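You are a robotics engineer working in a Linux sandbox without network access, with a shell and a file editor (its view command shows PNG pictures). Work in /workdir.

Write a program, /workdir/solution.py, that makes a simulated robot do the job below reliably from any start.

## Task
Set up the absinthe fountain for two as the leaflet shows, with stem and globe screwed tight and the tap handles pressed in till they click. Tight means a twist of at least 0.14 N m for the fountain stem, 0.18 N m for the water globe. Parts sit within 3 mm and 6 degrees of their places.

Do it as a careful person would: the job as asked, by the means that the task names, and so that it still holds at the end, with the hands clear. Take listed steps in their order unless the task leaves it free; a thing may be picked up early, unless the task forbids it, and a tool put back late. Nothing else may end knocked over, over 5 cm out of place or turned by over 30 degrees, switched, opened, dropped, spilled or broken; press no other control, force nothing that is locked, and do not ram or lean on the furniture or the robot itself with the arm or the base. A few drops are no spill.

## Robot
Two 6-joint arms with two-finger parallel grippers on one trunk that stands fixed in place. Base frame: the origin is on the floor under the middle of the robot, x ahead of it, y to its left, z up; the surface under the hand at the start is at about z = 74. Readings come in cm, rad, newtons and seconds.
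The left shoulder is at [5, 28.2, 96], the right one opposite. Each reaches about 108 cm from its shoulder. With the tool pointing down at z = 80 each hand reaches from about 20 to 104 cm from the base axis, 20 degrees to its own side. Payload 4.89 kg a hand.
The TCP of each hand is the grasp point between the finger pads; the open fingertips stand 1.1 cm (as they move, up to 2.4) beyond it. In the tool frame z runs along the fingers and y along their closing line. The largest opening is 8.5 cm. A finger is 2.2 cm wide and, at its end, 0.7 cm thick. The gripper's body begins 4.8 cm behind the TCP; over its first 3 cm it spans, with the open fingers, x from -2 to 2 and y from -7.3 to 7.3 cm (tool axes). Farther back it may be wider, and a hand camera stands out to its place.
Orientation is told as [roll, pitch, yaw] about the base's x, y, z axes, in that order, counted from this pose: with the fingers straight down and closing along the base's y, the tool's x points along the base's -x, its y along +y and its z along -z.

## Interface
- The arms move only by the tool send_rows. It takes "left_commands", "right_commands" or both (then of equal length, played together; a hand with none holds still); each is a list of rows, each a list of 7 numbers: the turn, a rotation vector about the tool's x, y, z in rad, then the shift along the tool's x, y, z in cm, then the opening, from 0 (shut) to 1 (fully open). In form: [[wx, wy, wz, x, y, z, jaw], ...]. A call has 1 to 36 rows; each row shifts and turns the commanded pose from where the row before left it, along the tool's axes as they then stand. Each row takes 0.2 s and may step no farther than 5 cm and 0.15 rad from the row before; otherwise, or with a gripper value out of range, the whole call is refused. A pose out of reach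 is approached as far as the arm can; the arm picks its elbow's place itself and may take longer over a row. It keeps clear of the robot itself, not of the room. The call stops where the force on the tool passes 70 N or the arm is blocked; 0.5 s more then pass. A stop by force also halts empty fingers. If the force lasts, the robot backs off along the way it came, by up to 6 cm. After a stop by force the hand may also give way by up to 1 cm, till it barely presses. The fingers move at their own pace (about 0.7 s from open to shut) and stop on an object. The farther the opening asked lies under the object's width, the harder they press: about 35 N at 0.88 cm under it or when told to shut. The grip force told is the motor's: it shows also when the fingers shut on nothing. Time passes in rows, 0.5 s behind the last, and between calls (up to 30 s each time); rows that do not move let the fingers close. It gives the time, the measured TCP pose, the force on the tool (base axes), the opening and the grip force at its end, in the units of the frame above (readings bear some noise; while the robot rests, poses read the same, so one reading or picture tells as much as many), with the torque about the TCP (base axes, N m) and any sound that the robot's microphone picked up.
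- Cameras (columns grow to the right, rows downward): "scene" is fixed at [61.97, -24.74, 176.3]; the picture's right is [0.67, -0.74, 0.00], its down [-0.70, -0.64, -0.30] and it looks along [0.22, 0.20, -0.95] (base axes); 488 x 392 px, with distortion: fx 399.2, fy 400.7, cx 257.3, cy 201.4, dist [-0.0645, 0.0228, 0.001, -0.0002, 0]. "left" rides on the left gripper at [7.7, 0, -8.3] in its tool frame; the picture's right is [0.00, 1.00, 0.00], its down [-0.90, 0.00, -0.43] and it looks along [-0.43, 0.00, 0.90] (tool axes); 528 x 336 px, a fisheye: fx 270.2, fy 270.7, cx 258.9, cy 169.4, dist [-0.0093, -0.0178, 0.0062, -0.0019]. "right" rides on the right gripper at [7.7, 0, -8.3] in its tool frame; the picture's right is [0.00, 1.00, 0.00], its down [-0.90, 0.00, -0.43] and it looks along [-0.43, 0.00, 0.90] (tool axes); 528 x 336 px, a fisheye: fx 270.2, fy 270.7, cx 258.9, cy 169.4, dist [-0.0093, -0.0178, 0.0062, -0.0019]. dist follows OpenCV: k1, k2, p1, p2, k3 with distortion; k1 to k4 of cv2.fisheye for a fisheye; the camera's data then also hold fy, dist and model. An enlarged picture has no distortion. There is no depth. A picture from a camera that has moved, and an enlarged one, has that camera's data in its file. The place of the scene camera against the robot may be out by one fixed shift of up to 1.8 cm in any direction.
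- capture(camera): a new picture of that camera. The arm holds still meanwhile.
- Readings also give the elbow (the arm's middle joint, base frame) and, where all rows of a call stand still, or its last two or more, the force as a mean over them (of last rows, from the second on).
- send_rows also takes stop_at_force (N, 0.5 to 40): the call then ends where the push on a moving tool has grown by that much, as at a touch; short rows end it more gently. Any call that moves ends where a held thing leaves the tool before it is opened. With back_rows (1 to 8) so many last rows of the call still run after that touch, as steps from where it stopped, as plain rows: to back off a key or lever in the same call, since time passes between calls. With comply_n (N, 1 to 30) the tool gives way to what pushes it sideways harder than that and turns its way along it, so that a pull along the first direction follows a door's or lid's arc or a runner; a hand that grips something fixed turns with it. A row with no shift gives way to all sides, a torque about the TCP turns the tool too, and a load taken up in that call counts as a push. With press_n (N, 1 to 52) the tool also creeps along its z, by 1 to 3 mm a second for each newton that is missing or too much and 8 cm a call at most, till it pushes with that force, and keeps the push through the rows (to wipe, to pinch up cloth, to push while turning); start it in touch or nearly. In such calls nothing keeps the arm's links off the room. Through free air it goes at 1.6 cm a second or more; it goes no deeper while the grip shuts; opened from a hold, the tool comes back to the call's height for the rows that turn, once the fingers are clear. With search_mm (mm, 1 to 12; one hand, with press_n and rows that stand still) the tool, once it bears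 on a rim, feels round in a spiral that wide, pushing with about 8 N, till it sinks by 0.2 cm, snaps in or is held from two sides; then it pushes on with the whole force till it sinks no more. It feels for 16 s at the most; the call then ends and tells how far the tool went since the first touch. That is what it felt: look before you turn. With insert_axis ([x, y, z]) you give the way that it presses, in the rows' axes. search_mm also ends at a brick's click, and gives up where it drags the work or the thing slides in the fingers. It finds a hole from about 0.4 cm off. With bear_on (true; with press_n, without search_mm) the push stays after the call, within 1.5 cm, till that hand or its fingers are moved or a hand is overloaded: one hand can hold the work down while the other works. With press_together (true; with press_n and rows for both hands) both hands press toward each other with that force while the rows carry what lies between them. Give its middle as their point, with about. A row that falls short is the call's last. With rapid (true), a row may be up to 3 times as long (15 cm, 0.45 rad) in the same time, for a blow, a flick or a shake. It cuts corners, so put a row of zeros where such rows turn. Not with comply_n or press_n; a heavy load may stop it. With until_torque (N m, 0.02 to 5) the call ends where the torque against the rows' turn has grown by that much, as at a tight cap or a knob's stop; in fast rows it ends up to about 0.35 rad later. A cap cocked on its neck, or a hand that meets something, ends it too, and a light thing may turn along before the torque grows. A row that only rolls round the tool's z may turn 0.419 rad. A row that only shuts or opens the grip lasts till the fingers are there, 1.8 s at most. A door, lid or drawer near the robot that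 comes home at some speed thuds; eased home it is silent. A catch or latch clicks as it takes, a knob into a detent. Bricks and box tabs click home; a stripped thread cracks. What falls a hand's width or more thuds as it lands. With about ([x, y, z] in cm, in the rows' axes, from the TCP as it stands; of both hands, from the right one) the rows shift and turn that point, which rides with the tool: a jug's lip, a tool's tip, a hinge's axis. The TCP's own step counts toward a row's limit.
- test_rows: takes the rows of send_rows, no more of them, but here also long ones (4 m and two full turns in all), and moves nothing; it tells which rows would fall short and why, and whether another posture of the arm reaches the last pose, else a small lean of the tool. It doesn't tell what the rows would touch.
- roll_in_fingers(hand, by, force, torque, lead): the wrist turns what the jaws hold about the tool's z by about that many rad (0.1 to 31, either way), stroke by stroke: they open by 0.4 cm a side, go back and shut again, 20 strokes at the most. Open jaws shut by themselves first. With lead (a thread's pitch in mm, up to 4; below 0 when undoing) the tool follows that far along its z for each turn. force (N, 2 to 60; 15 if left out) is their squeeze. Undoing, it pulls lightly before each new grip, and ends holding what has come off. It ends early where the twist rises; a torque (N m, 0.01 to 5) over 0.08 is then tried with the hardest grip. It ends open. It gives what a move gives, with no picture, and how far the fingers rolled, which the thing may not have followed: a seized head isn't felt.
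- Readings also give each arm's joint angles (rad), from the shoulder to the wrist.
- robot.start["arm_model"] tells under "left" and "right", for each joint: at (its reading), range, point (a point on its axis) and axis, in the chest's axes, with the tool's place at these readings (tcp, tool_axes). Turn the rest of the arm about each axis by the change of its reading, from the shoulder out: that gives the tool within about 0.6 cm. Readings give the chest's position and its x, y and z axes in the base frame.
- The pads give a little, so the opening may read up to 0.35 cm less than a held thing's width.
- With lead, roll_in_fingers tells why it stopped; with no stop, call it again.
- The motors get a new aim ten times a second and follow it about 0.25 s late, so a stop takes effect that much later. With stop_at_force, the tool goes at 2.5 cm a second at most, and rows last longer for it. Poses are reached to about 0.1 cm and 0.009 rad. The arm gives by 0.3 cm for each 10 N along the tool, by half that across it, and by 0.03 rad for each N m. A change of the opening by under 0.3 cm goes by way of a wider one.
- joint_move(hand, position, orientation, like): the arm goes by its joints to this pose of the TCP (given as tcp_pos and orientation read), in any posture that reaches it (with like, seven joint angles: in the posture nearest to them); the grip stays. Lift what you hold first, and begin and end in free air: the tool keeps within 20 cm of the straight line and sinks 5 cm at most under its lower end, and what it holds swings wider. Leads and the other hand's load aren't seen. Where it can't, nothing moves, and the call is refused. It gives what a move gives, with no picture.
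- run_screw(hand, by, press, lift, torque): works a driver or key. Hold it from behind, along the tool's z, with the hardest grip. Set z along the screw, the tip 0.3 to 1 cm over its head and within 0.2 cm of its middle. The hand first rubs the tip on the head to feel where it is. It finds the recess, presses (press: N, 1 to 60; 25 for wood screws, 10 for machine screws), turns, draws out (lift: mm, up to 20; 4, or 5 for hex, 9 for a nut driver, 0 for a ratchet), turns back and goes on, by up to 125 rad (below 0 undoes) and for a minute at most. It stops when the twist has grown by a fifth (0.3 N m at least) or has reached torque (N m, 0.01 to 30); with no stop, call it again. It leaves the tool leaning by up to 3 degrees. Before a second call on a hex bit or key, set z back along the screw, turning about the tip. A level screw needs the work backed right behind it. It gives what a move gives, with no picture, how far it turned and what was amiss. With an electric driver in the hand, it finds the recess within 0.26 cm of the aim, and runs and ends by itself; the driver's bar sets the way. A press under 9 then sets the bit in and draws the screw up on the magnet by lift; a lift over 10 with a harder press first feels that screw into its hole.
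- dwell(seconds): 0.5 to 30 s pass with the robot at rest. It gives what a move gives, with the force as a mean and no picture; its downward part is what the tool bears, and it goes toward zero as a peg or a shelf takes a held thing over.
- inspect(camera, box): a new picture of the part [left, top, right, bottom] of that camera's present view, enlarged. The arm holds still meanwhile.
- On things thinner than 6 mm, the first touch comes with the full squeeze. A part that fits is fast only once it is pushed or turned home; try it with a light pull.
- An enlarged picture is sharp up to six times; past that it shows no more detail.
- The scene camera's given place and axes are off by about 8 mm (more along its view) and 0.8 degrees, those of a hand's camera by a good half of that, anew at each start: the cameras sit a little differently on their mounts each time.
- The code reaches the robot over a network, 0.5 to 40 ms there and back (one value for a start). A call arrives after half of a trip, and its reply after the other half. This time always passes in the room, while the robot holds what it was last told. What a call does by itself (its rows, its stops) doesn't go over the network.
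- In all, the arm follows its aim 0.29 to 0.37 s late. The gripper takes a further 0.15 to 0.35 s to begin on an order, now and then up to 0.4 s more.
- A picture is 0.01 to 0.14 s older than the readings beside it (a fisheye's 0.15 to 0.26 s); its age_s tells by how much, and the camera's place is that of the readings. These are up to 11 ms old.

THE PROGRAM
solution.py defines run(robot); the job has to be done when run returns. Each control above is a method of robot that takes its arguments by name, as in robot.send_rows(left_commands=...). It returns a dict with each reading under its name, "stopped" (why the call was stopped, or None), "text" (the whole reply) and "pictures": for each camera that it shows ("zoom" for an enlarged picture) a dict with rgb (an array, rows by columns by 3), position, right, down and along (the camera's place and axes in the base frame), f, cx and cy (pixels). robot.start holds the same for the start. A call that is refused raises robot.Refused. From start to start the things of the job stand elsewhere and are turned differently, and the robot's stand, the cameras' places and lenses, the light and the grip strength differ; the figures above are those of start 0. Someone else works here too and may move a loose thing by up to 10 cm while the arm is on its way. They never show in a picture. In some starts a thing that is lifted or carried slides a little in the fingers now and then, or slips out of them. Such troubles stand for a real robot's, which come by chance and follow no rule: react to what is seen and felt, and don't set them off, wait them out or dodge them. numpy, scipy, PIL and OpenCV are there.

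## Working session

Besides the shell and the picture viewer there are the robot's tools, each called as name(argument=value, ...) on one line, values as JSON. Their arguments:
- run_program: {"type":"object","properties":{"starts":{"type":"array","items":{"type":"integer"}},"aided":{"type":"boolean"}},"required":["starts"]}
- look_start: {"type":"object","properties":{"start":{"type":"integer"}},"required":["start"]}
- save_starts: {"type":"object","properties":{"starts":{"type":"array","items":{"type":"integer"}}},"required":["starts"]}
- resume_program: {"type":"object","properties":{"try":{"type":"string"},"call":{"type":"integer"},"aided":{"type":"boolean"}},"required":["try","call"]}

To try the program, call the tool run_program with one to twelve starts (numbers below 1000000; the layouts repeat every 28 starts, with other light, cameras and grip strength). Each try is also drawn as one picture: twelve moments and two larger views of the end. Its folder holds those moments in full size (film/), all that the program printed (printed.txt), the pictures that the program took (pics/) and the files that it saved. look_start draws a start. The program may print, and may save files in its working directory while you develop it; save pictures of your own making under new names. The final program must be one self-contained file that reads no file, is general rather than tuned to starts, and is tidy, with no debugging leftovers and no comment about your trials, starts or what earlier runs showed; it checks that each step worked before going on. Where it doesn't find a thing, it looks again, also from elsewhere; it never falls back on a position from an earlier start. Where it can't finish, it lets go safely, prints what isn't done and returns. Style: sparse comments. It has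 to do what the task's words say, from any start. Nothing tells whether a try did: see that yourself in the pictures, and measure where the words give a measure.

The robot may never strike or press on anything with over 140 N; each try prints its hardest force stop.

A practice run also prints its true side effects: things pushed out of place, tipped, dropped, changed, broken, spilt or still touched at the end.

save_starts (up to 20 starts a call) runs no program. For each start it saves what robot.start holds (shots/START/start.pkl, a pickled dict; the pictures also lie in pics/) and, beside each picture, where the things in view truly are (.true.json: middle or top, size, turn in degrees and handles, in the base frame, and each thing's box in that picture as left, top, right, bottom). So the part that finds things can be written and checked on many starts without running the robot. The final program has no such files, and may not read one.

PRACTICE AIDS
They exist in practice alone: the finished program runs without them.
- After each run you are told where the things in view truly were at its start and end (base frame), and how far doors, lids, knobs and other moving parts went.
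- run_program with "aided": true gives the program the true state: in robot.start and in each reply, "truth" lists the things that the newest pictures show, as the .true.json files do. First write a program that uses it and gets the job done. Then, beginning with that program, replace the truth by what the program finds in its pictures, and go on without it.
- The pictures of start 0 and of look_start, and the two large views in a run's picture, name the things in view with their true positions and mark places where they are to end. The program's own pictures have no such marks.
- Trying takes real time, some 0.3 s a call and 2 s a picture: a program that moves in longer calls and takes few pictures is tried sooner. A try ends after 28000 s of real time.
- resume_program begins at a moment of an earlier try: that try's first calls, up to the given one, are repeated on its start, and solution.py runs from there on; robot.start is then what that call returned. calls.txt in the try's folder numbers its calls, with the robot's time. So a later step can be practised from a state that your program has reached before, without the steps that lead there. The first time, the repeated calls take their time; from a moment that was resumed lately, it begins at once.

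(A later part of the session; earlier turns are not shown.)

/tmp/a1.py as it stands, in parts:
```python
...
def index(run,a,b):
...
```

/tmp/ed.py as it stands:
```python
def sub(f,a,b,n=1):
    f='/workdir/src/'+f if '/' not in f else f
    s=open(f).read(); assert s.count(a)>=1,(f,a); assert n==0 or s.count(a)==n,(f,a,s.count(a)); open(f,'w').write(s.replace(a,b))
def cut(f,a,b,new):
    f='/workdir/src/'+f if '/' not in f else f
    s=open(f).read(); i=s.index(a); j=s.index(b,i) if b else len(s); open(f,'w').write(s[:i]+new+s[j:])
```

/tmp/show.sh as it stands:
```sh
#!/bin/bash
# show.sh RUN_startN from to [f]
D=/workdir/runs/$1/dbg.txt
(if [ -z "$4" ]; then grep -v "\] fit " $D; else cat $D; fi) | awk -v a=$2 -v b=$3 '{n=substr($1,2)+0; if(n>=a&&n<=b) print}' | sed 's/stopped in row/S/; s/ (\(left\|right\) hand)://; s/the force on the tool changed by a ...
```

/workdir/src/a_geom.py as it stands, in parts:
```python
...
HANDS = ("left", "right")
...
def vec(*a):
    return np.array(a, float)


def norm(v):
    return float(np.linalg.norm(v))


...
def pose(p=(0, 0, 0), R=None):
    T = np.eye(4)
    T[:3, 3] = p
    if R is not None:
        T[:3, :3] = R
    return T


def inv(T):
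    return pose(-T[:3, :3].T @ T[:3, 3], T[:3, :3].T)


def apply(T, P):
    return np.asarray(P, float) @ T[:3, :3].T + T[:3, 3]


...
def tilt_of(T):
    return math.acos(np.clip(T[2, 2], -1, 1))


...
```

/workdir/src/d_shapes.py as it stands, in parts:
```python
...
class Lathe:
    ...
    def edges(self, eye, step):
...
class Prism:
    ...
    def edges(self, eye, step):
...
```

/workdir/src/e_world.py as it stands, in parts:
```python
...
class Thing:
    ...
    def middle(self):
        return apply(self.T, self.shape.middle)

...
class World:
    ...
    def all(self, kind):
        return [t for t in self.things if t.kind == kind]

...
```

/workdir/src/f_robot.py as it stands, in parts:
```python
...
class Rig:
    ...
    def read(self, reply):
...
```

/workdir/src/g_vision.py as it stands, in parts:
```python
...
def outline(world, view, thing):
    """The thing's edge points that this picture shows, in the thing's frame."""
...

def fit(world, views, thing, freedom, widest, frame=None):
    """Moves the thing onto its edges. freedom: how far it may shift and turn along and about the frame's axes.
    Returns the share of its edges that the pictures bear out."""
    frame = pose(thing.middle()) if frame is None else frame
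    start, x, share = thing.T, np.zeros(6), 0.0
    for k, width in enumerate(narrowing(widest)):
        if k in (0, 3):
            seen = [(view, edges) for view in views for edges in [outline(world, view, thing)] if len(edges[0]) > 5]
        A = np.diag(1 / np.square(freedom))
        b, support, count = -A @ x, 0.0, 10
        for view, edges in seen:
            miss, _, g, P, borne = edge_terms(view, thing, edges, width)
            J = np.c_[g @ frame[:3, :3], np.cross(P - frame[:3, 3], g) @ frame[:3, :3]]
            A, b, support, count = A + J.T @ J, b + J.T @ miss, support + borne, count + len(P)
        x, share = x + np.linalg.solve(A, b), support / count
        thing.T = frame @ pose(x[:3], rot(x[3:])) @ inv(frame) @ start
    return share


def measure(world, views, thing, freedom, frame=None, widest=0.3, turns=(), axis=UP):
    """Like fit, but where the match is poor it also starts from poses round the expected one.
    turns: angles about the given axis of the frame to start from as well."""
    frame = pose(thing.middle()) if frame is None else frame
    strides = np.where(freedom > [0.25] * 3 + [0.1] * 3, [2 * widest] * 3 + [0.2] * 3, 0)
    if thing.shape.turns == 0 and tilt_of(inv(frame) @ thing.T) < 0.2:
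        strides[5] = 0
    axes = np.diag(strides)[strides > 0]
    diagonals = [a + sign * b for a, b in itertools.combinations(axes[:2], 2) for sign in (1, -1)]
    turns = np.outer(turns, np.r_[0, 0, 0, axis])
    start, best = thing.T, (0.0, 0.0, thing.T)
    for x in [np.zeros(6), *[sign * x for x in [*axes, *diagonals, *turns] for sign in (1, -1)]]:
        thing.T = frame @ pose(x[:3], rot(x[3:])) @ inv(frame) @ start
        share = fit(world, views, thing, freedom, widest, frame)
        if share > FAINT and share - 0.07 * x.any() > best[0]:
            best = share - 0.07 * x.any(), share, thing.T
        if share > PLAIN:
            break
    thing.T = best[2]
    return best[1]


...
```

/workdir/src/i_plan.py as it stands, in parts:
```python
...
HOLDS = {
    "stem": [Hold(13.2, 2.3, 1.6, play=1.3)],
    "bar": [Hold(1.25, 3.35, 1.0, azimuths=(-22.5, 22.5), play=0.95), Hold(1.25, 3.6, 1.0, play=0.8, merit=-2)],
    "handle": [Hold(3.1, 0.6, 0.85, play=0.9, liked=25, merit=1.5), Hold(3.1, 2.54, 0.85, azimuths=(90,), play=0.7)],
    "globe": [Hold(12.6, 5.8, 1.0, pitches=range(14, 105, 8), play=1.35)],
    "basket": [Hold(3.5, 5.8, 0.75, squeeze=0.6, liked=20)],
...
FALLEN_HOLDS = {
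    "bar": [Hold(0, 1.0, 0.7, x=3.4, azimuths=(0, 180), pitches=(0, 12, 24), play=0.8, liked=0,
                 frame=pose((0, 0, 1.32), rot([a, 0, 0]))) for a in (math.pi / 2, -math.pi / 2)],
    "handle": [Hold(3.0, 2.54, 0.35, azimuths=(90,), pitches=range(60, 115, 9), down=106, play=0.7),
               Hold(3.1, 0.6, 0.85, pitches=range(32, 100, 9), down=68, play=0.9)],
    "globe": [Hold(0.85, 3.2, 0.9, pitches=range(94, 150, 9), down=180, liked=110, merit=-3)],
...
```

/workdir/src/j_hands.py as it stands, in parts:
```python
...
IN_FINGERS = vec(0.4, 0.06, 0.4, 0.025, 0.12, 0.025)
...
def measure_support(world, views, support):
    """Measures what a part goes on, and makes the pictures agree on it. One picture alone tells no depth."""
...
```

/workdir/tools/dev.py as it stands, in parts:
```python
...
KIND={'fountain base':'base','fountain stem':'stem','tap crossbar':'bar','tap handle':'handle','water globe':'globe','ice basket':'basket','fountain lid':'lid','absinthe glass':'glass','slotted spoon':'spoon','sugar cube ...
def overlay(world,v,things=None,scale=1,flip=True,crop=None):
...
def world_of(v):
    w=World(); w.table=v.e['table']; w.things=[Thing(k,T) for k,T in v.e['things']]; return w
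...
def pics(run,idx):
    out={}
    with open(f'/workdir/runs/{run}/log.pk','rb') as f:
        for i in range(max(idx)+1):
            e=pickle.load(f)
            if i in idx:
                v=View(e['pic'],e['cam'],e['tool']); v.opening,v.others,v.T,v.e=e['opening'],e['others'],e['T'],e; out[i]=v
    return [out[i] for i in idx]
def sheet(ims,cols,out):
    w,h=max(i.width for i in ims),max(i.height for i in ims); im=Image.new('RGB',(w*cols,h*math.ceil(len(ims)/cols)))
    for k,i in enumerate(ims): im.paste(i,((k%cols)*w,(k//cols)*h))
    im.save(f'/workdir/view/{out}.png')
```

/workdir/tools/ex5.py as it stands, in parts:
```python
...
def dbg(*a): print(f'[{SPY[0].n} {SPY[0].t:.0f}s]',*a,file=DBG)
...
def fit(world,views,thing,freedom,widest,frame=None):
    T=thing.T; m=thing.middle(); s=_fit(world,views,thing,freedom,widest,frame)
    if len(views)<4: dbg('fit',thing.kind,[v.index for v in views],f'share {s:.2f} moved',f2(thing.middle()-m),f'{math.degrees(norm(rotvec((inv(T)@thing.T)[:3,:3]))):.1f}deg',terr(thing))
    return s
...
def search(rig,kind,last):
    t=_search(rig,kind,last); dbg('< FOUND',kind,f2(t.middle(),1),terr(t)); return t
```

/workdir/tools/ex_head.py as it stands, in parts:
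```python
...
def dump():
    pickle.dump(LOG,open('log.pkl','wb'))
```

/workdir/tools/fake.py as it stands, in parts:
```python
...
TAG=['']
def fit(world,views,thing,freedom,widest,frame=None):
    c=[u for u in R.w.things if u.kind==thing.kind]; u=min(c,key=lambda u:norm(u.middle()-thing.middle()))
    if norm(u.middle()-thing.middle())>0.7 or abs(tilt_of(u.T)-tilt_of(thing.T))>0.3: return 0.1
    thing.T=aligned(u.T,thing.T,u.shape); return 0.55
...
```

```bash
cd /workdir; for s in 32 60 40 41; do echo == $s; grep -n "CHECK bar\|turn_back\|NUDGE\|< twists\|TROUBLE" runs/027_start$s/dbg.txt | cut -c1-260 | sed "s/'base'.*'crossbar'/bar/"; done; W=200 /tmp/show.sh 027_start32 20 90 | head -120
```

```text
== 32
108:[71 148s] TROUBLE stem the sugar cannot be put down as it sits in the fingers
150:[94 194s] TROUBLE stem the sugar was not between the fingers as planned
313:[229 534s] < twists [0.0, 0.09, 0.14, 0.09, 0.13, 0.19, 0.16, 0.15, 0.2, 0.27]
378:[272 612s] < CHECK bar seen True done True miss [0.0, 0.0, 0.0] [0.0, 0.0, -0.1]
640:[428 981s] < twists [0.0, 0.16, 0.21, 0.25, 0.26]
658:[439 999s] < CHECK bar seen True done False miss [-0.04, -0.02, 0.02] [0.5, 0.1, -3.0]
661:[441 1007s] > turn_back
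678:[448 1019s] NUDGE -1.9 0.24 {bar: 176.0, 'stem': -73.0, 'globe': -174.0}
680:[450 1020s] NUDGE -1.9 0.25 {bar: 174.0, 'stem': -74.0, 'globe': -175.0}
682:[452 1021s] NUDGE -1.9 0.28 {bar: 173.0, 'stem': -75.0, 'globe': -177.0}
684:[454 1022s] NUDGE -1.9 0.3 {bar: 173.0, 'stem': -75.0, 'globe': -179.0}
696:[457 1025s] < CHECK bar seen True done False miss [-0.05, -0.04, 0.05] [1.1, -0.3, -7.3]
699:[459 1026s] NUDGE 1.6 -0.23 {bar: 174.0, 'stem': -74.0, 'globe': -178.0}
701:[461 1027s] NUDGE 1.6 -0.27 {bar: 176.0, 'stem': -73.0, 'globe': -176.0}
703:[463 1028s] NUDGE 1.6 -0.22 {bar: 177.0, 'stem': -71.0, 'globe': -175.0}
705:[465 1029s] NUDGE 1.6 -0.23 {bar: 179.0, 'stem': -70.0, 'globe': -173.0}
707:[467 1030s] NUDGE 1.6 -0.29 {bar: -180.0, 'stem': -68.0, 'globe': -172.0}
741:[475 1052s] < CHECK bar seen True done True miss [0.0, 0.0, 0.0] [0.0, 0.0, -0.0]
1301:[767 1560s] < CHECK bar seen True done True miss [0.0, 0.0, 0.0] [0.0, 0.0, -0.4]
== 60
207:[161 382s] < twists [0.0, 0.15, 0.17, 0.2, 0.21, 0.21, 0.18, 0.25]
281:[213 470s] < CHECK bar seen True done True miss [0.0, 0.0, 0.0] [0.0, 0.0, 0.4]
402:[289 601s] < CHECK bar seen True done True miss [0.0, 0.0, 0.0] [0.0, 0.0, 1.2]
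498:[369 836s] < twists [0.0, 0.19, 0.21, 0.24, 0.24, 0.24, 0.33]
530:[380 854s] < CHECK bar seen True done False miss [-0.03, 0.03, -0.0] [0.7, 0.0, -4.6]
533:[382 862s] > turn_back
550:[389 874s] NUDGE -1.9 0.32 {bar: 174.0, 'stem': -32.0, 'globe': -178.0}
577:[392 877s] < CHECK bar seen True done False miss [0.45, 0.33, -0.23] [0.5, -0.7, -5.6]
580:[394 879s] NUDGE 1.6 -0.24 {bar: 175.0, 'stem': -31.0, 'globe': -178.0}
582:[396 880s] NUDGE 1.6 -0.26 {bar: 177.0, 'stem': -30.0, 'globe': -176.0}
584:[398 881s] NUDGE 1.6 -0.24 {bar: 178.0, 'stem': -28.0, 'globe': -174.0}
586:[400 882s] NUDGE 1.6 -0.27 {bar: 180.0, 'stem': -27.0, 'globe': -173.0}
606:[408 903s] < CHECK bar seen True done True miss [0.0, 0.0, 0.0] [0.0, 0.0, 0.6]
1126:[674 1364s] < CHECK bar seen True done True miss [0.0, 0.0, 0.0] [0.0, 0.0, 0.6]
== 40
123:[107 285s] < twists [0.0, 0.16, 0.18, 0.21, 0.25]
204:[146 358s] < CHECK bar seen True done True miss [0.0, 0.0, 0.0] [0.0, 0.0, -0.6]
264:[185 431s] < CHECK bar seen True done False miss [-0.01, -0.05, -0.02] [-0.0, -0.3, -1.5]
287:[199 463s] < CHECK bar seen True done True miss [0.0, 0.0, 0.0] [0.0, 0.0, -0.1]
449:[306 757s] < twists [0.0, 0.14, 0.22, 0.22, 0.24, 0.24, 0.27]
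481:[317 775s] < CHECK bar seen True done False miss [0.02, 0.02, 0.05] [-0.2, -0.1, -4.0]
484:[319 784s] > turn_back
501:[326 796s] NUDGE -1.9 0.26 {bar: 85.0, 'stem': 27.0, 'globe': -33.0}
503:[328 797s] NUDGE -1.9 0.26 {bar: 83.0, 'stem': 25.0, 'globe': -35.0}
505:[330 798s] NUDGE -1.9 0.3 {bar: 83.0, 'stem': 25.0, 'globe': -36.0}
528:[333 802s] < CHECK bar seen True done False miss [0.02, 0.03, -0.08] [-0.4, 0.5, -6.7]
531:[335 803s] NUDGE 1.9 -0.26 {bar: 84.0, 'stem': 26.0, 'globe': -35.0}
533:[337 804s] NUDGE 1.9 -0.25 {bar: 85.0, 'stem': 28.0, 'globe': -34.0}
535:[339 805s] NUDGE 1.9 -0.26 {bar: 87.0, 'stem': 29.0, 'globe': -32.0}
537:[341 806s] NUDGE 1.9 -0.25 {bar: 89.0, 'stem': 31.0, 'globe': -30.0}
553:[349 831s] < CHECK bar seen True done True miss [0.0, 0.0, 0.0] [0.0, 0.0, -0.6]
1106:[645 1363s] < CHECK bar seen True done True miss [0.0, 0.0, 0.0] [0.0, 0.0, -0.8]
== 41
125:[109 294s] < twists [0.0, 0.17, 0.2, 0.22, 0.24]
241:[153 379s] < CHECK bar seen True done True miss [0.0, 0.0, 0.0] [0.0, 0.0, -0.8]
378:[227 517s] < CHECK bar seen True done False miss [-0.01, 0.11, -0.01] [-0.2, -1.1, -1.8]
422:[241 551s] < CHECK bar seen True done True miss [0.0, 0.0, 0.0] [0.0, 0.0, -0.1]
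563:[319 800s] < twists [0.0, 0.13, 0.2, 0.24, 0.23, 0.27]
599:[330 819s] < CHECK bar seen True done False miss [-0.02, 0.06, 0.09] [0.1, -0.1, -6.5]
602:[332 828s] > turn_back
619:[339 840s] NUDGE -1.9 0.27 {bar: 77.0, 'stem': 72.0, 'globe': -119.0}
621:[341 841s] NUDGE -1.9 0.25 {bar: 75.0, 'stem': 70.0, 'globe': -121.0}
623:[343 842s] NUDGE -1.9 0.31 {bar: 75.0, 'stem': 70.0, 'globe': -123.0}
658:[346 846s] < CHECK bar seen True done False miss [0.02, 0.08, -0.0] [-0.7, 0.8, -9.8]
661:[348 848s] NUDGE 1.8 -0.26 {bar: 76.0, 'stem': 71.0, 'globe': -122.0}
663:[350 849s] NUDGE 1.8 -0.25 {bar: 78.0, 'stem': 73.0, 'globe': -120.0}
665:[352 850s] NUDGE 1.8 -0.3 {bar: 80.0, 'stem': 75.0, 'globe': -118.0}
667:[354 851s] NUDGE 1.8 -0.25 {bar: 81.0, 'stem': 76.0, 'globe': -117.0}
669:[356 852s] NUDGE 1.8 -0.25 {bar: 83.0, 'stem': 78.0, 'globe': -115.0}
711:[364 875s] < CHECK bar seen True done True miss [0.0, 0.0, 0.0] [0.0, 0.0, -1.5]
1272:[613 1327s] < CHECK bar seen True done True miss [0.0, 0.0, 0.0] [0.0, 0.0, -1.7]
[22 31s] . l 22 [40.89 23.47 123.88] F [-0.4 0.2 -0.0] T [0.01 0.01 0.0] w 8.51 0.0 
[23 35s] . r 17 [82.82 -14.82 99.84] F [0.2 0.3 -0.4] T [-0.02 0.02 -0.01] w 8.53 0.1 
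[26 40s] . r 17 [63.84 -8.07 98.45] F [-0.1 0.1 -0.1] T [0.01 -0.03 0.03] w 8.53 0.1 
[28 43s] . r 12 [73.52 -9.92 104.12] F [-0.0 -0.1 -0.0] T [0.0 0.04 -0.02] w 8.53 0.1 
[30 46s] . r 12 [82.86 -6.6 100.61] F [0.2 0.1 0.1] T [0.01 0.02 0.02] w 8.53 0.1 
[33 51s] . r 21 [40.78 -23.51 124.07] F [-0.6 -0.2 -0.0] T [0.01 0.01 0.02] w 8.53 0.1 
[33 51s] found leaflet [75.8 -37.3 87.3] err [-0.05 -0.11 -0.05] yaw -0 tilt 0.2/0
[33 51s] found base [83.0 -8.0 76.6] err [-0.02 -0.02 0.01] yaw -0 tilt 0.1/0
[33 51s] found board [106.6 -17.1 75.1] err [0.11 -0.15 0.0] yaw 89 tilt 0.0/0
[33 51s] found drying block [111.1 11.2 75.0] 
[33 51s] found basket [75.4 4.6 76.0] err [0.02 -0.03 0.07] yaw 0 tilt 0.0/0
[33 51s] found lid [72.2 -19.9 76.0] err [-0.04 -0.14 0.03] yaw 0 tilt 0.0/0
[33 51s] found stem [106.5 -10.5 84.4] err [0.03 -0.07 0.06] yaw 0 tilt 0.1/0
[33 51s] found glass [48.5 -10.1 79.3] err [-0.22 -0.01 0.04] yaw 0 tilt 0.1/0
[33 51s] found glass [62.5 -11.7 79.3] err [-0.07 0.07 0.02] yaw 0 tilt 0.0/0
[33 51s] found spoon [61.5 6.1 75.2] err [-0.02 -0.01 -0.09] yaw 0 tilt 0.0/0
[33 51s] found spoon [62.5 12.8 75.2] err [-0.11 0.02 -0.08] yaw 1 tilt 0.0/0
[33 51s] found spoon rest [61.8 9.5 74.6] 
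[33 51s] found bar [92.9 5.9 75.1] err [0.03 0.05 0.01] yaw 0 tilt 0.0/0
[33 51s] found globe [104.7 -29.8 80.8] err [0.11 -0.05 0.06] yaw 0 tilt 0.0/0
[33 51s] found sugar [84.6 -18.3 74.8] err [-0.03 -0.01 0.0] yaw -2 tilt 0.0/0
[33 51s] found sugar [80.1 -20.6 74.8] err [-0.04 -0.03 0.0] yaw 2 tilt 0.0/0
[33 51s] found handle [86.8 14.3 75.9] err [0.06 0.13 0.02] yaw -1 tilt 0.0/0
[33 51s] found handle [96.6 14.6 75.9] err [0.05 0.11 0.02] yaw -0 tilt 0.0/0
[33 51s] missing []
[35 51s] > check_base
[37 51s] PLAN sugar right pitch 30 flip hold 0 False at [84.6 -18.3 74.8] wall 92 cpu 21
[38 75s] . r 23 [83.79 -14.14 82.85] F [-0.1 0.3 -0.4] T [0.03 0.02 0.01] w 2.95 0.2 
[40 79s] . r 16 f4 [84.55 -17.6 77.34] F [0.0 0.3 -0.0] T [0.02 0.02 -0.04] w 2.95 0.0 
[41 80s] . r 3 [84.44 -17.7 76.94] F [0.0 0.2 -0.2] T [0.01 -0.02 0.01] w 2.95 0.1 
[42 82s] . r 1 [84.44 -17.7 76.94] F [0.1 0.2 0.2] T [-0.01 -0.02 0.01] w 1.58 10.7 
[43 85s] . r 9 f12 [84.46 -17.55 79.38] F [-0.1 0.3 -0.4] T [-0.02 -0.01 0.02] w 1.58 10.0 
[43 85s] > set_down
[44 89s] . r 20 [62.03 -2.51 79.47] F [-0.1 -0.0 0.1] T [0.03 -0.02 0.02] w 1.58 10.5 
[44 89s] > watch
[45 93s] . l 16 [47.84 21.32 89.76] F [-0.1 0.1 0.0] T [0.0 0.01 0.02] w 8.51 0.0 
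[45 93s] < watch True
[45 93s] > measure_load
[48 95s] . r 5 f5 [61.96 -2.32 78.25] F [0.3 -0.1 -0.3] T [-0.02 -0.02 0.01] w 1.58 10.5 
[49 96s] . r 3 [61.96 -2.4 78.26] F [0.2 -0.1 -0.2] T [-0.03 0.0 -0.02] w 1.58 9.8 
[50 101s] . r 23 f2.5 [61.94 -2.29 76.94] F [0.4 -0.4 0.2] T [-0.03 0.0 -0.01] w 1.58 10.0 S 19 
[50 101s] > let_go
[51 102s] . r 1 [61.93 -2.29 76.94] F [-0.1 0.2 0.1] T [0.02 0.04 0.03] w 3.04 0.1 
[52 106s] . r 17 f2.5 [61.9 1.3 82.87] F [-0.5 0.0 0.1] T [0.02 -0.01 0.05] w 3.04 0.2 
[53 110s] . l 16 [40.92 23.4 124.0] F [-0.2 0.1 -0.2] T [-0.02 0.0 0.01] w 8.51 0.0 
[54 115s] . r 22 [40.94 -23.48 124.08] F [-0.2 -0.1 -0.1] T [-0.02 -0.02 0.02] w 3.04 0.0 
[55 117s] . r 1 [40.98 -23.58 124.1] F [0.0 0.1 0.1] T [0.02 0.01 0.0] w 8.52 0.0 
[57 117s] > check_base
[59 117s] PLAN sugar right pitch 22 flip hold 0 False at [80.1 -20.6 74.8] wall 130 cpu 22
[60 122s] . r 23 [82.53 -18.21 83.33] F [-0.2 -0.2 -0.4] T [0.0 0.04 0.0] w 2.98 0.1 
[62 126s] . r 16 f4 [80.6 -20.26 77.25] F [0.1 0.0 -0.3] T [0.0 0.02 -0.03] w 2.98 0.1 
[63 128s] . r 3 [80.61 -20.26 76.95] F [0.0 -0.0 -0.3] T [-0.02 0.03 -0.02] w 2.98 0.0 
[64 129s] . r 3 [80.5 -20.27 76.96] F [0.1 0.3 0.0] T [0.02 -0.01 -0.01] w 2.98 0.0 
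[65 130s] . r 1 [80.51 -20.27 76.95] F [-0.1 -0.0 0.2] T [-0.01 -0.03 -0.03] w 1.61 10.3 
[66 133s] . r 9 f12 [80.43 -20.21 79.42] F [0.1 -0.1 0.3] T [-0.03 -0.02 -0.03] w 1.61 9.9 
[66 133s] > set_down
[67 138s] . r 23 [55.81 -5.9 79.55] F [0.0 0.1 -0.1] T [0.01 -0.03 0.0] w 1.61 10.0 
[67 138s] > watch
[68 143s] . l 21 [69.23 7.22 85.97] F [0.0 0.1 -0.1] T [-0.01 -0.01 0.01] w 8.51 0.0 
[68 143s] < watch True
[68 143s] > measure_load
[71 148s] . l 21 [41.04 23.45 124.13] F [-0.2 -0.1 -0.3] T [-0.01 -0.01 -0.02] w 8.51 0.1 
[71 148s] > best_turn
[71 148s] TROUBLE stem the sugar cannot be put down as it sits in the fingers
[71 148s] > put_aside
[71 148s] > set_down
[72 153s] . r 23 [80.87 -19.8 77.9] F [-0.1 0.0 -0.3] T [0.01 0.01 0.04] w 1.61 10.3 
[72 153s] > watch
[73 158s] . l 20 [70.81 -4.33 86.05] F [-0.0 -0.2 0.1] T [0.04 -0.01 -0.02] w 8.51 0.0 
[73 158s] < watch True
[73 158s] > measure_load
[76 160s] . r 5 f5 [80.83 -19.87 76.94] F [-0.2 0.9 4.8] T [-0.04 0.0 0.02] w 1.61 9.9 S 5 
[76 160s] > best_turn
[76 160s] > best_turn
[76 160s] > best_turn
[77 161s] . r 26 f2.5 [80.84 -19.87 76.94] F [1.1 0.1 2.0] T [-0.01 0.0 0.01] w 1.61 9.8 S 3 
[77 161s] > let_go
[78 162s] . r 1 [80.84 -19.87 76.94] F [0.0 -0.2 0.1] T [0.0 -0.01 0.01] w 3.03 0.0 
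[79 164s] . r 16 f2.5 [81.91 -18.88 79.59] F [-0.9 0.1 0.4] T [0.03 -0.02 0.02] w 3.03 0.0 
[80 169s] . l 20 [40.91 23.1 123.98] F [-0.2 0.4 0.0] T [0.02 0.01 0.01] w 8.51 0.0 
[81 174s] . r 25 [40.94 -23.58 123.95] F [-0.3 0.1 -0.3] T [0.02 0.03 0.02] w 3.03 0.0 
[82 176s] . r 1 [40.94 -23.57 123.94] F [0.1 -0.0 0.1] T [0.0 0.0 0.03] w 8.51 0.1 
[84 176s] > check_base
[86 176s] PLAN sugar right pitch 36 hold 0 False at [80.1 -20.5 76.4] wall 175 cpu 24
[87 181s] . r 19 [76.93 -17.01 84.25] F [-0.2 0.0 0.0] T [-0.01 0.0 0.02] w 3.0 0.0 
[89 185s] . r 16 f4 [79.42 -19.55 78.75] F [0.3 -0.0 -0.2] T [0.03 0.03 0.0] w 3.0 0.0 
[90 186s] . r 3 [79.43 -19.68 78.47] F [0.1 0.0 -0.0] T [-0.01 -0.01 -0.01] w 3.0 0.1 
```

```bash
cd /workdir; W=200 /tmp/show.sh 027_start32 68 100 f | grep -v "\] \. " | head -80; grep -n "sugar" src/i_plan.py
```

```text
[68 143s] < watch True
[68 143s] > measure_load
[70 143s] fit sugar [31 32] share 0.33 moved [-0.01 -0.05 -0.0] 8.1deg err [0.01 -0.13 0.0] yaw 0 tilt 8.3/0
[70 143s] fit sugar [31 32] share 0.13 moved [0.0 0.0 0.1] 15.4deg err [0.02 -0.64 0.32] yaw -0 tilt 15.3/0
[70 143s] fit sugar [31 32] share 0.27 moved [0.02 -0.27 0.33] 11.2deg err [0.04 0.2 0.11] yaw 0 tilt 11.4/0
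[70 143s] fit sugar [31 32] share 0.37 moved [-0.03 0.16 0.52] 9.8deg err [-0.01 -0.15 -0.03] yaw -0 tilt 9.9/0
[70 143s] fit sugar [31 32] share 0.42 moved [-0.02 -0.17 -0.46] 1.4deg err [-0.0 -0.04 0.1] yaw 0 tilt 1.3/0
[70 143s] fit sugar [31 32] share 0.42 moved [-0.02 0.08 0.1] 9.9deg err [-0.0 -0.04 0.1] yaw 0 tilt 1.5/0
[70 143s] fit sugar [31 32] share 0.38 moved [-0.03 -0.09 -0.03] 1.7deg err [-0.01 -0.15 -0.03] yaw -0 tilt 10.0/0
[70 143s] fit sugar [31 32] share 0.09 moved [0.0 0.06 -0.02] 6.6deg err [0.02 -0.81 -0.35] yaw -0 tilt 6.8/0
[70 143s] fit sugar [31 32] share 0.24 moved [0.06 -0.33 0.04] 6.6deg err [0.07 0.36 0.37] yaw -0 tilt 6.5/0
[70 143s] fit sugar [31 32] share 0.61 moved [-0.0 0.02 0.63] 9.7deg err [0.01 -0.4 1.41] yaw -0 tilt 9.9/0
[71 148s] > best_turn
[71 148s] TROUBLE stem the sugar cannot be put down as it sits in the fingers
[71 148s] > put_aside
[71 148s] > set_down
[72 153s] > watch
[73 158s] < watch True
[73 158s] > measure_load
[75 158s] fit sugar [33 34] share 0.54 moved [-0.0 -0.0 0.05] 0.2deg err [-0.1 -0.06 1.47] yaw 0 tilt 0.4/10
[76 160s] > best_turn
[76 160s] > best_turn
[76 160s] > best_turn
[77 161s] > let_go
[84 176s] > check_base
[86 176s] fit base [37 38] share 0.62 moved [0.02 0.12 -0.01] 0.1deg err [-0.01 0.09 -0.01] yaw 0 tilt 0.0/0
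[86 176s] PLAN sugar right pitch 36 hold 0 False at [80.1 -20.5 76.4] wall 175 cpu 24
[88 181s] fit sugar [39] share 0.24 moved [-0.06 0.22 -0.0] 0.7deg err [-0.19 0.18 1.61] yaw 0 tilt 0.3/0
[88 181s] fit sugar [39] share 0.23 moved [-0.66 0.22 -0.0] 0.9deg err [-0.19 0.18 1.61] yaw 0 tilt 0.3/0
[88 181s] fit sugar [39] share 0.23 moved [0.54 0.22 -0.0] 1.3deg err [-0.18 0.18 1.61] yaw 1 tilt 0.3/0
[88 181s] fit sugar [39] share 0.23 moved [-0.06 -0.38 -0.0] 1.2deg err [-0.19 0.18 1.61] yaw 1 tilt 0.3/0
[88 181s] fit sugar [39] share 0.24 moved [-0.07 0.81 -0.0] 0.5deg err [-0.2 0.17 1.61] yaw -0 tilt 0.3/0
[88 181s] fit sugar [39] share 0.24 moved [-0.06 0.22 -0.0] 10.3deg err [-0.18 0.18 1.61] yaw 1 tilt 0.3/0
[88 181s] fit sugar [39] share 0.23 moved [-0.06 0.22 -0.0] 12.6deg err [-0.18 0.18 1.61] yaw 1 tilt 0.3/0
[88 181s] fit sugar [39] share 0.23 moved [-0.66 -0.38 -0.0] 1.1deg err [-0.19 0.18 1.61] yaw 0 tilt 0.3/0
[88 181s] fit sugar [39] share 0.06 moved [-0.02 -0.97 0.0] 0.5deg err [-0.75 -1.61 1.61] yaw -1 tilt 0.3/0
[88 181s] fit sugar [39] share 0.09 moved [0.4 -0.43 0.0] 0.7deg err [0.88 -1.07 1.61] yaw 0 tilt 0.3/0
[88 181s] fit sugar [39] share 0.24 moved [0.53 -0.39 -0.0] 0.3deg err [-0.19 0.17 1.61] yaw -1 tilt 0.3/0
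[92 189s] > let_go
[94 194s] TROUBLE stem the sugar was not between the fingers as planned
[94 194s] > doubt
[94 194s] < DOUBT sugar [80.0 -20.3 76.4] err [-0.19 0.18 1.61] yaw 0 tilt 0.3/0
[98 200s] > check_base
[100 200s] fit base [42 43] share 0.59 moved [0.02 0.1 -0.01] 0.1deg err [-0.01 0.08 -0.01] yaw 0 tilt 0.0/0
[100 200s] > search
37:    "sugar": [Hold(0.95, 1.6, 0.7, pitches=(0, 12, 22, 30, *range(36, 87, 4)), squeeze=0.4, play=0.7)],
50:RELEASE = {"basket": 0.45, "spoon": 0.08, "sugar": 0.08}
```

```bash
cd /workdir; cat > /tmp/v1.py <<'E'
exec(open('/workdir/tools/dev.py').read())
V=pics('027_start32',[31,32,33,34]); ims=[]
for v in V:
    w=world_of(v); s=min(w.all('sugar'),key=lambda t:-t.middle()[2])
    ims.append(overlay(w,v,[s]))
sheet(ims,2,'sug_false')
E
OMP_NUM_THREADS=1 timeout 100 python /tmp/v1.py; cat src/c_cam.py
```

```text
# ---------------------------------------------------------------- cameras

MOUNT = pose((7.7, 0, -8.35), rot([-0.3487, -0.3492, 1.5424]))
LEVELS = 10000
FLOORS = ("base", "board")


class View:
    """A picture with its lens and the camera's pose (x right, y down, z along)."""

    def __init__(self, picture, camera, tool=None):
        self.rgb = np.ascontiguousarray(picture["rgb"])
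        self.camera, self.tool, self.opening = camera, tool, FULL_OPENING
        self.f = vec(picture["f"], picture.get("fy") or picture["f"])
        self.c = vec(picture["cx"], picture["cy"]) - 0.5
        self.model = picture.get("model")
        self.dist = picture.get("dist")
        axes = np.column_stack([picture["right"], picture["down"], picture["along"]])
        self.told = pose(picture["position"], Rotation.from_matrix(axes).as_matrix())
        self.T = self.told
        self.size = vec(self.rgb.shape[1], self.rgb.shape[0])
        self.others, self.layers, self.hidden = [], {}, None

    def lens(self, Q):
        if self.model == "fisheye":
            r = np.maximum(np.hypot(Q[..., 0], Q[..., 1]), 1e-9)
            t = np.arctan2(r, Q[..., 2])
            t2 = np.minimum(t * t, 1.7)
            k = self.dist
            xy = Q[..., :2] * (t * (1 + t2 * (k[0] + t2 * (k[1] + t2 * (k[2] + t2 * k[3])))) / r)[..., None]
        else:
            xy = Q[..., :2] / np.maximum(Q[..., 2:], 1e-3)
            if self.model == "radial":
                k1, k2, p1, p2, k3 = self.dist
                x, y = xy[..., 0], xy[..., 1]
                r2 = np.minimum(x * x + y * y, 1.0)
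                g = 1 + r2 * (k1 + r2 * (k2 + r2 * k3))
                xy = np.stack([x * g + 2 * p1 * x * y + p2 * (r2 + 2 * x * x),
                               y * g + 2 * p2 * x * y + p1 * (r2 + 2 * y * y)], -1)
        return xy * self.f + self.c

    def project(self, P):
        return self.lens((np.asarray(P, float) - self.T[:3, 3]) @ self.T[:3, :3])

    def scale(self, P):
        """Pixels to the cm at a point."""
        return self.f[0] / norm(P - self.T[:3, 3])

    def layer(self, make, *args):
        if (make, args) not in self.layers:
            self.layers[make, args] = make(self, *args)
        return self.layers[make, args]

    def pixels(self, uv, depth=250):
        """Flat pixel numbers, and whether the room shows there up to that depth."""
        u, v = (np.clip(uv[..., k] + 0.5, 0, self.size[k] - 1).astype(np.int32) for k in (0, 1))
        at = v * self.rgb.shape[1] + u
        return at, self.sight().ravel()[at] >= np.minimum(depth, 250)

    def sight(self):
        return self.layer(open_sight) if self.hidden is None else self.hidden

    def without(self, things):
        """The same picture, in which nothing is looked for where these things show, but on the faces of floors."""
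        mask, eye = np.zeros(self.rgb.shape[:2], np.uint8), self.T[:3, 3]
        for thing in things:
            skins = thing.shape.skins
            if thing.kind in FLOORS:
                P, D = thing.shape.edges(apply(inv(thing.T), eye), 1.0)
                strokes = np.stack([P - D / 2, P + D / 2], 1)
                skins = [skin for skin in skins[1:] if np.ptp(skin[:, 2]) > 0.3] + list(strokes)
            for P in (apply(thing.T, skin) for skin in skins):
                P = P[unit(P - eye) @ self.T[:3, 2] > 0.3]
                if len(P):
                    cv2.fillConvexPoly(mask, cv2.convexHull(self.project(P).round().astype(np.int32)), 1)
        view = copy.copy(self)
        view.hidden = np.minimum(self.layer(open_sight), 255 - 50 * cv2.dilate(mask, np.ones((3, 3), np.uint8)))
        view.layers = {key: layer for key, layer in self.layers.items() if key[0] is not edge_maps}
        return view


def open_sight(view):
    """For each pixel: how far the sight goes before it meets the robot itself."""
    free = np.full(view.rgb.shape[:2], 255, np.uint8)
    eye, around = view.T[:3, 3], ring(1, 0, 0.4)[0] @ view.T[:3, :3].T
    parts = [(norm(balls[:, :3].mean(0) - eye) - 0.5, balls) for balls in view.others]
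    if view.tool is not None:
        parts += [(0, balls) for balls in gripper_parts(view.tool, view.opening)[:-7]]
    for depth, balls in sorted(parts, key=lambda part: -part[0]):
        if (unit(balls[:, :3] - eye) @ view.T[:3, 2]).min() > 0.3:
            rim = view.project((balls[:, None, :3] + balls[:, 3, None, None] * around).reshape(-1, 3))
            cv2.fillConvexPoly(free, cv2.convexHull(rim.round().astype(np.int32)), int(depth))
    if view.model == "fisheye":
        y, x = np.indices(free.shape)
        free[np.hypot(x - view.c[0], y - view.c[1]) > view.f[0]] = 0
    free[:2] = free[-2:] = free[:, :2] = free[:, -2:] = 0
    return free


def smooth(view, blur):
    """The logarithm of the colours, in steps of 1 / LEVELS."""
    return (LEVELS * cv2.GaussianBlur(np.log(view.rgb.astype(np.float32) + 25), (0, 0), blur)).astype(np.uint16)


def table_blue(view):
    L = smooth(view, 1.0) / LEVELS
    blue = L[..., 2] - L[..., 0]
    return (blue > 0.14) & (L[..., 1] - L[..., 0] < 0.62 * blue)


def slopes(view):
    """Strength and direction of the edges."""
    L = smooth(view, 1.0).astype(np.float32) / LEVELS
    gx, gy = cv2.Sobel(L, -1, 1, 0) / 8, cv2.Sobel(L, -1, 0, 1) / 8
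    c, s = (gx * gx - gy * gy).mean(2), 2 * (gx * gy).mean(2)
    return np.array([np.hypot(c, s) ** 0.5, np.arctan2(s, c) / 2], np.float16)


def edge_maps(view, slop):
    """For eight directions: how clearly such an edge passes within slop pixels, less the clutter there."""
    strength, angle = view.layer(slopes).astype(np.float32)
    y, x = np.indices(strength.shape, np.float32)
    dx, dy = np.cos(angle), np.sin(angle)
    beside = np.maximum(*(cv2.remap(strength, x + k * dx, y + k * dy, cv2.INTER_LINEAR) for k in (-1, 1)))
    crest = np.clip((strength - 0.008) / 0.04, 0, 1) * (strength >= 0.97 * beside) * (view.sight() > 250)
    disc = cv2.getStructuringElement(cv2.MORPH_ELLIPSE, (2 * slop + 1,) * 2)
    maps = np.stack([cv2.GaussianBlur(cv2.dilate(crest * np.maximum(np.cos(2 * angle - k * math.pi / 4), 0) ** 2, disc),
                                      (0, 0), 0.5 + 0.3 * slop) for k in range(8)], -1)
    return (100 * (maps - 0.6 * maps.mean(-1, keepdims=True))).astype(np.int8).reshape(-1, 8)


def bare_table(view, slop):
    """Pixels that plainly show the table, and nothing else within slop pixels."""
    bare = view.layer(table_blue) & (view.layer(slopes)[0] < 0.035)
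    return cv2.erode(bare.astype(np.uint8), np.ones((2 * slop + 1,) * 2, np.uint8)).astype(bool).ravel()
```

View /workdir/view/sug_false.png

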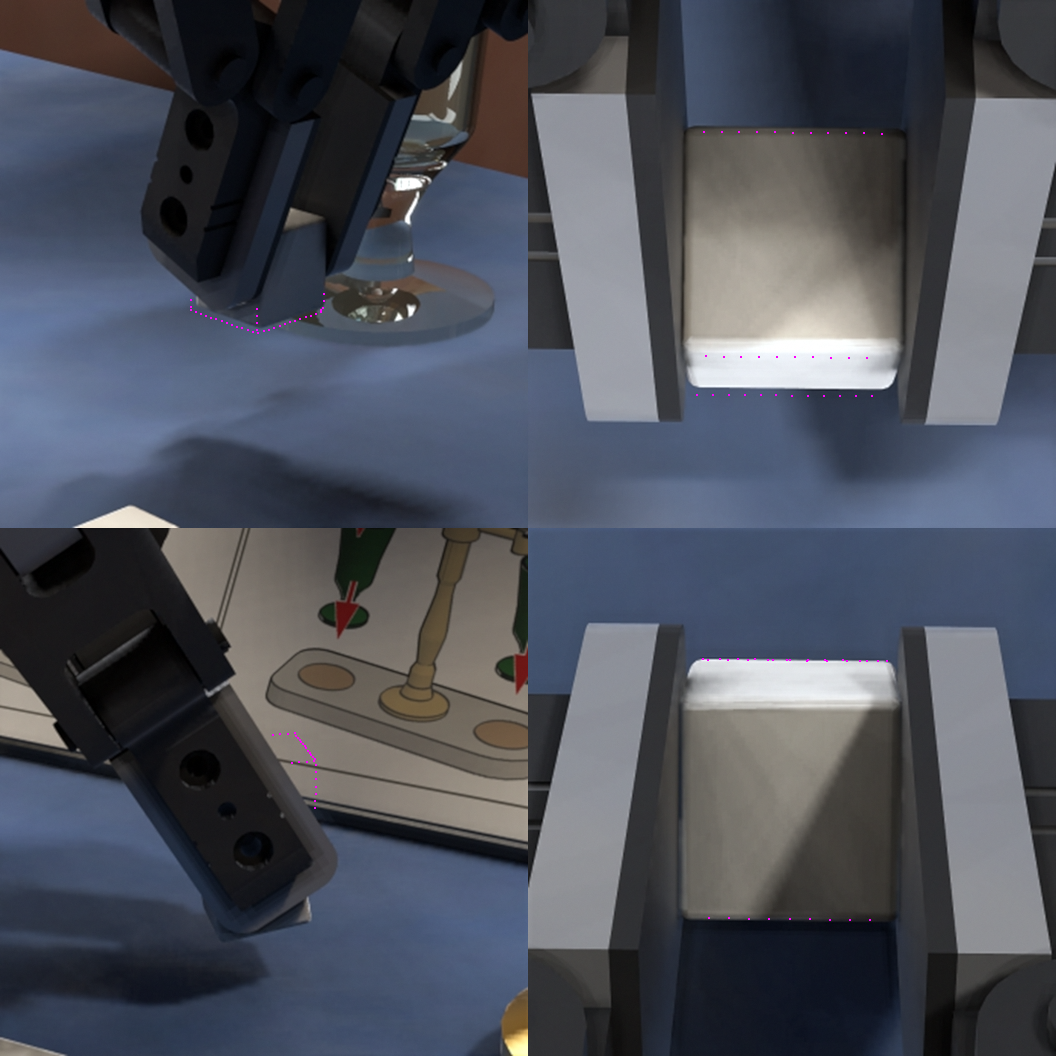

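```bash
cd /workdir; grep -n "def pinch" -A6 src/e_world.py; sed -n 1,50p src/i_plan.py; ls -d runs/*/log.pk | wc -l; ls -d runs/*/log.pk | tr '\n' ' '; df -h /workdir | tail -1
```

```text
51:    def pinch(self):
52-        return apply(self.grip, self.plan.hold.point)
53-
54-    def joints(self):
55-        return joints_for(self.hand, self.T)[0]
56-
57-    def bulk(self):


# ---------------------------------------------------------------- choosing grips

class Hold:
    """Where the pads take a thing: the contact's place and width, and how far past it the pads end.
    down: the pitch along which that is measured; flush: the pads are first lowered onto what it lies on;
    rough: the width is only a bound; frame: the axes, within the thing's own, in which all this is given."""

    def __init__(self, z, width, reach, x=0.0, azimuths=(0,), pitches=(0, 12, *range(22, 87, 8)), squeeze=1.0,
                 play=1.0, liked=35, merit=0.0, down=0, flush=False, rough=False, frame=pose()):
        self.point, self.width, self.flush, self.rough = apply(frame, (x, 0, z)), width, flush, rough
        self.shut, self.open = 0 if rough else max(width - squeeze, 0), min(width + 2 * play, FULL_OPENING)
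        self.least = 0.3 if rough else max(self.shut + 0.14, width - 0.45)
        tip = fingertip(width)
        pad = np.mgrid[-1.1:1.1:23j, 0:0:1j, tip - 3.75:tip:76j].reshape(3, -1).T
        self.grips = []
        for azimuth, pitch, roll in itertools.product(azimuths, pitches, (0, math.pi)):
            R = tool_axes(rad(azimuth), rad(pitch), roll)
            depth = pad @ R.T @ tool_axes(rad(azimuth), rad(down))[:, 2]
            contact = pad[np.abs(depth.max() - depth - reach) < 0.05].mean(0)
            self.grips.append((self, frame @ pose((x, 0, z) - R @ contact, R), merit - 0.02 * abs(pitch - liked)))


HOLDS = {
    "stem": [Hold(13.2, 2.3, 1.6, play=1.3)],
    "bar": [Hold(1.25, 3.35, 1.0, azimuths=(-22.5, 22.5), play=0.95), Hold(1.25, 3.6, 1.0, play=0.8, merit=-2)],
    "handle": [Hold(3.1, 0.6, 0.85, play=0.9, liked=25, merit=1.5), Hold(3.1, 2.54, 0.85, azimuths=(90,), play=0.7)],
    "globe": [Hold(12.6, 5.8, 1.0, pitches=range(14, 105, 8), play=1.35)],
    "basket": [Hold(3.5, 5.8, 0.75, squeeze=0.6, liked=20)],
    "lid": [Hold(3.15, 1.8, 0.95, squeeze=0.7, play=0.8, liked=25)],
    "glass": [Hold(10.2, 5.7, 1.3, squeeze=0.6, play=1.4, liked=50)],
    "spoon": [Hold(0.1, 0.95, 0.8, x=2.4, azimuths=(0, 180), play=0.7, merit=0.3),
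              Hold(0.1, 3.4, 0.8, x=-6.3, play=0.6),
              Hold(0.25, 0.95, 0.1, x=2.4, azimuths=(0, 180), play=0.7, merit=-3, flush=True),
              Hold(0.25, 3.4, 0.1, x=-5.6, play=0.6, merit=-3, flush=True)],
    "sugar": [Hold(0.95, 1.6, 0.7, pitches=(0, 12, 22, 30, *range(36, 87, 4)), squeeze=0.4, play=0.7)],
}
# Further holds for a part that has toppled.
FALLEN_HOLDS = {
    "bar": [Hold(0, 1.0, 0.7, x=3.4, azimuths=(0, 180), pitches=(0, 12, 24), play=0.8, liked=0,
                 frame=pose((0, 0, 1.32), rot([a, 0, 0]))) for a in (math.pi / 2, -math.pi / 2)],
    "handle": [Hold(3.0, 2.54, 0.35, azimuths=(90,), pitches=range(60, 115, 9), down=106, play=0.7),
               Hold(3.1, 0.6, 0.85, pitches=range(32, 100, 9), down=68, play=0.9)],
    "globe": [Hold(0.85, 3.2, 0.9, pitches=range(94, 150, 9), down=180, liked=110, merit=-3)],
}
# Heights over a part's place: where it starts to enter, and where it is let go.
ENTRY = {"stem": HUB_STUD, "bar": STEM_STUD, "handle": PIN, "globe": STEM_STUD - BAR_Z, "basket": BASKET_DEPTH,
         "lid": LID_PLUG}
RELEASE = {"basket": 0.45, "spoon": 0.08, "sugar": 0.08}
25
runs/009_start0/log.pk runs/009_start8/log.pk runs/010_start1/log.pk runs/010_start10/log.pk runs/010_start11/log.pk runs/010_start14/log.pk runs/010_start17/log.pk runs/010_start2/log.pk runs/010_start3/log.pk runs/010_start4/log.pk runs/010_start6/log.pk runs/010_start8/log.pk runs/011_start14/log.pk runs/011_start3/log.pk runs/011_start7/log.pk runs/026_start32/log.pk runs/026_start39/log.pk runs/026_start40/log.pk runs/026_start41/log.pk runs/026_start42/log.pk runs/026_start60/log.pk runs/027_start32/log.pk runs/027_start40/log.pk runs/027_start41/log.pk runs/027_start60/log.pk /dev/vda        252G  5.9G   76G   8% /
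```

```bash
cd /workdir; cat > /tmp/e4.py <<'E'
exec(open('/tmp/ed.py').read())
sub('g_vision.py','''def fit(world, views, thing, freedom, widest, frame=None):
    """Moves the thing onto its edges. freedom: how far it may shift and turn along and about the frame's axes.
    Returns the share of its edges that the pictures bear out."""''','''def fit(world, views, thing, freedom, widest, frame=None, fewest=0):
    """Moves the thing onto its edges. freedom: how far it may shift and turn along and about the frame's axes.
    Returns the share of its edge points, or of the fewest that ought to show, that the pictures bear out."""''')
sub('g_vision.py','b, support, count = -A @ x, 0.0, 10','b, support, count = -A @ x, 0.0, 0')
sub('g_vision.py','np.linalg.solve(A, b), support / count','np.linalg.solve(A, b), support / (10 + max(count, fewest))')
sub('g_vision.py','''    start, best = thing.T, (0.0, 0.0, thing.T)
''','''    start, best = thing.T, (0.0, 0.0, thing.T)
    fewest = 0.7 * sum(len(outline(world, view, thing)[0]) for view in views)
''')
sub('g_vision.py','''        share = fit(world, views, thing, freedom, widest, frame)
''','''        share = fit(world, views, thing, freedom, widest, frame, fewest)
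''')
sub('/workdir/tools/ex5.py','def fit(world,views,thing,freedom,widest,frame=None):','def fit(world,views,thing,freedom,widest,frame=None,fewest=0):')
sub('/workdir/tools/ex5.py','s=_fit(world,views,thing,freedom,widest,frame)','s=_fit(world,views,thing,freedom,widest,frame,fewest)')
sub('/workdir/tools/fake.py','def fit(world,views,thing,freedom,widest,frame=None):','def fit(world,views,thing,freedom,widest,frame=None,fewest=0):')
E
python /tmp/e4.py; cat > /tmp/ml1.py <<'E'
import os,re
os.environ['OMP_NUM_THREADS']='1'
exec(open('/workdir/tools/dev.py').read())
_fit=fit; OLD=[0]
def fit(w,v,t,fr,wd,frame=None,fewest=0): return _fit(w,v,t,fr,wd,frame,0 if OLD[0] else fewest)
R=[]
for run in sys.argv[2:]:
    L=open(f'/workdir/runs/{run}/dbg.txt').read().split('\n'); items=[]; on=False
    for l in L:
        m=re.search(r'PLAN (\w+) (\w+) .* hold (\S+)',l)
        if m: plan=m.groups()
        if '> measure_load' in l: on=True; items.append([plan,None,[]]); continue
        m=re.search(r'fit (\w+) \[(\d+), (\d+)\]',l)
        if on and m:
            p=(int(m[2]),int(m[3]))
            if items[-1][1] in (None,p): items[-1][1]=p; items[-1][2].append(m[1])
        if '] > ' in l: on=False
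    items=[i for i in items if i[1]]
    idx=sorted({i for it in items for i in it[1]}); VV=dict(zip(idx,pics(run,idx)))
    for (kind,hand,hold),p,kinds in items:
        V=[VV[i] for i in p]; w=world_of(V[0]); tool=V[HANDS.index(hand)].tool
        H=(HOLDS[kind]+FALLEN_HOLDS.get(kind,[]))[int(hold)] if hold.isdigit() else None
        if H is None: continue
        t=min(w.all(kind),key=lambda t:norm(apply(t.T,H.point)-tool[:3,3]))
        if kinds[0]!=kind:
            sup=min(w.all(kinds[0]),key=lambda u:norm(u.middle()-t.middle()))
            try: measure_support(w,V,sup)
            except Lost: continue
        frame=tool@pose(apply(inv(tool)@t.T,H.point)); step=0.4/max(norm(t.middle()-frame[:3,3]),1); T0=t.T; out=[]
        tr=[u for u in V[1].e['truth']+V[0].e['truth'] if KIND.get(u['name'])==kind]
        for OLD[0] in (1,0):
            t.T=T0; sh=measure(w,V,t,IN_FINGERS,frame,turns=np.arange(step,0.25,step),axis=vec(0,1,0))
            u=min(tr,key=lambda u:norm(u['centre']-t.middle())) if tr else dict(centre=t.middle(),tilt=0)
            out.append((sh,t.middle()-u['centre'],math.degrees(tilt_of(t.T)),u['tilt']))
        R.append((run,p,kind,out))
        a,b=out
        if abs(a[0]-b[0])>0.005 or norm(b[1])>0.25 or abs(b[2]-b[3])>3: print(run,p,kind,' | '.join(f'{o[0]:.2f} {o[1].round(2)} tilt {o[2]:.1f}/{o[3]}' for o in out),flush=True)
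        for v in V: v.layers.clear()
pickle.dump(R,open(f'/tmp/ml_{sys.argv[1]}.pk','wb')); print(len(R))
E
(timeout 550 python /tmp/ml1.py 0 026_start{32,39,40,41,42} > /tmp/o0 2>&1 & timeout 550 python /tmp/ml1.py 1 026_start60 027_start{32,60,40,41} >/tmp/o1 2>&1; wait); cat /tmp/o0 /tmp/o1
```

```text
026_start39 (26, 27) stem 0.63 [ 0.47  0.06 -0.1 ] tilt 2.0/1 | 0.63 [ 0.47  0.06 -0.1 ] tilt 2.0/1
142
027_start32 (31, 32) sugar 0.61 [ 0.01 -0.4   1.41] tilt 9.9/0 | 0.44 [ 0.01 -0.4   1.41] tilt 9.9/0
027_start32 (33, 34) sugar 0.54 [-0.1  -0.06  1.47] tilt 0.4/10 | 0.52 [-0.1  -0.06  1.47] tilt 0.4/10
027_start32 (200, 201) sugar 0.61 [0.01 0.22 0.02] tilt 3.1/0 | 0.61 [0.01 0.22 0.02] tilt 3.1/0
027_start60 (40, 41) stem 0.59 [-0.02 -0.25 -0.  ] tilt 0.2/0 | 0.59 [-0.02 -0.25 -0.  ] tilt 0.2/0
144
```

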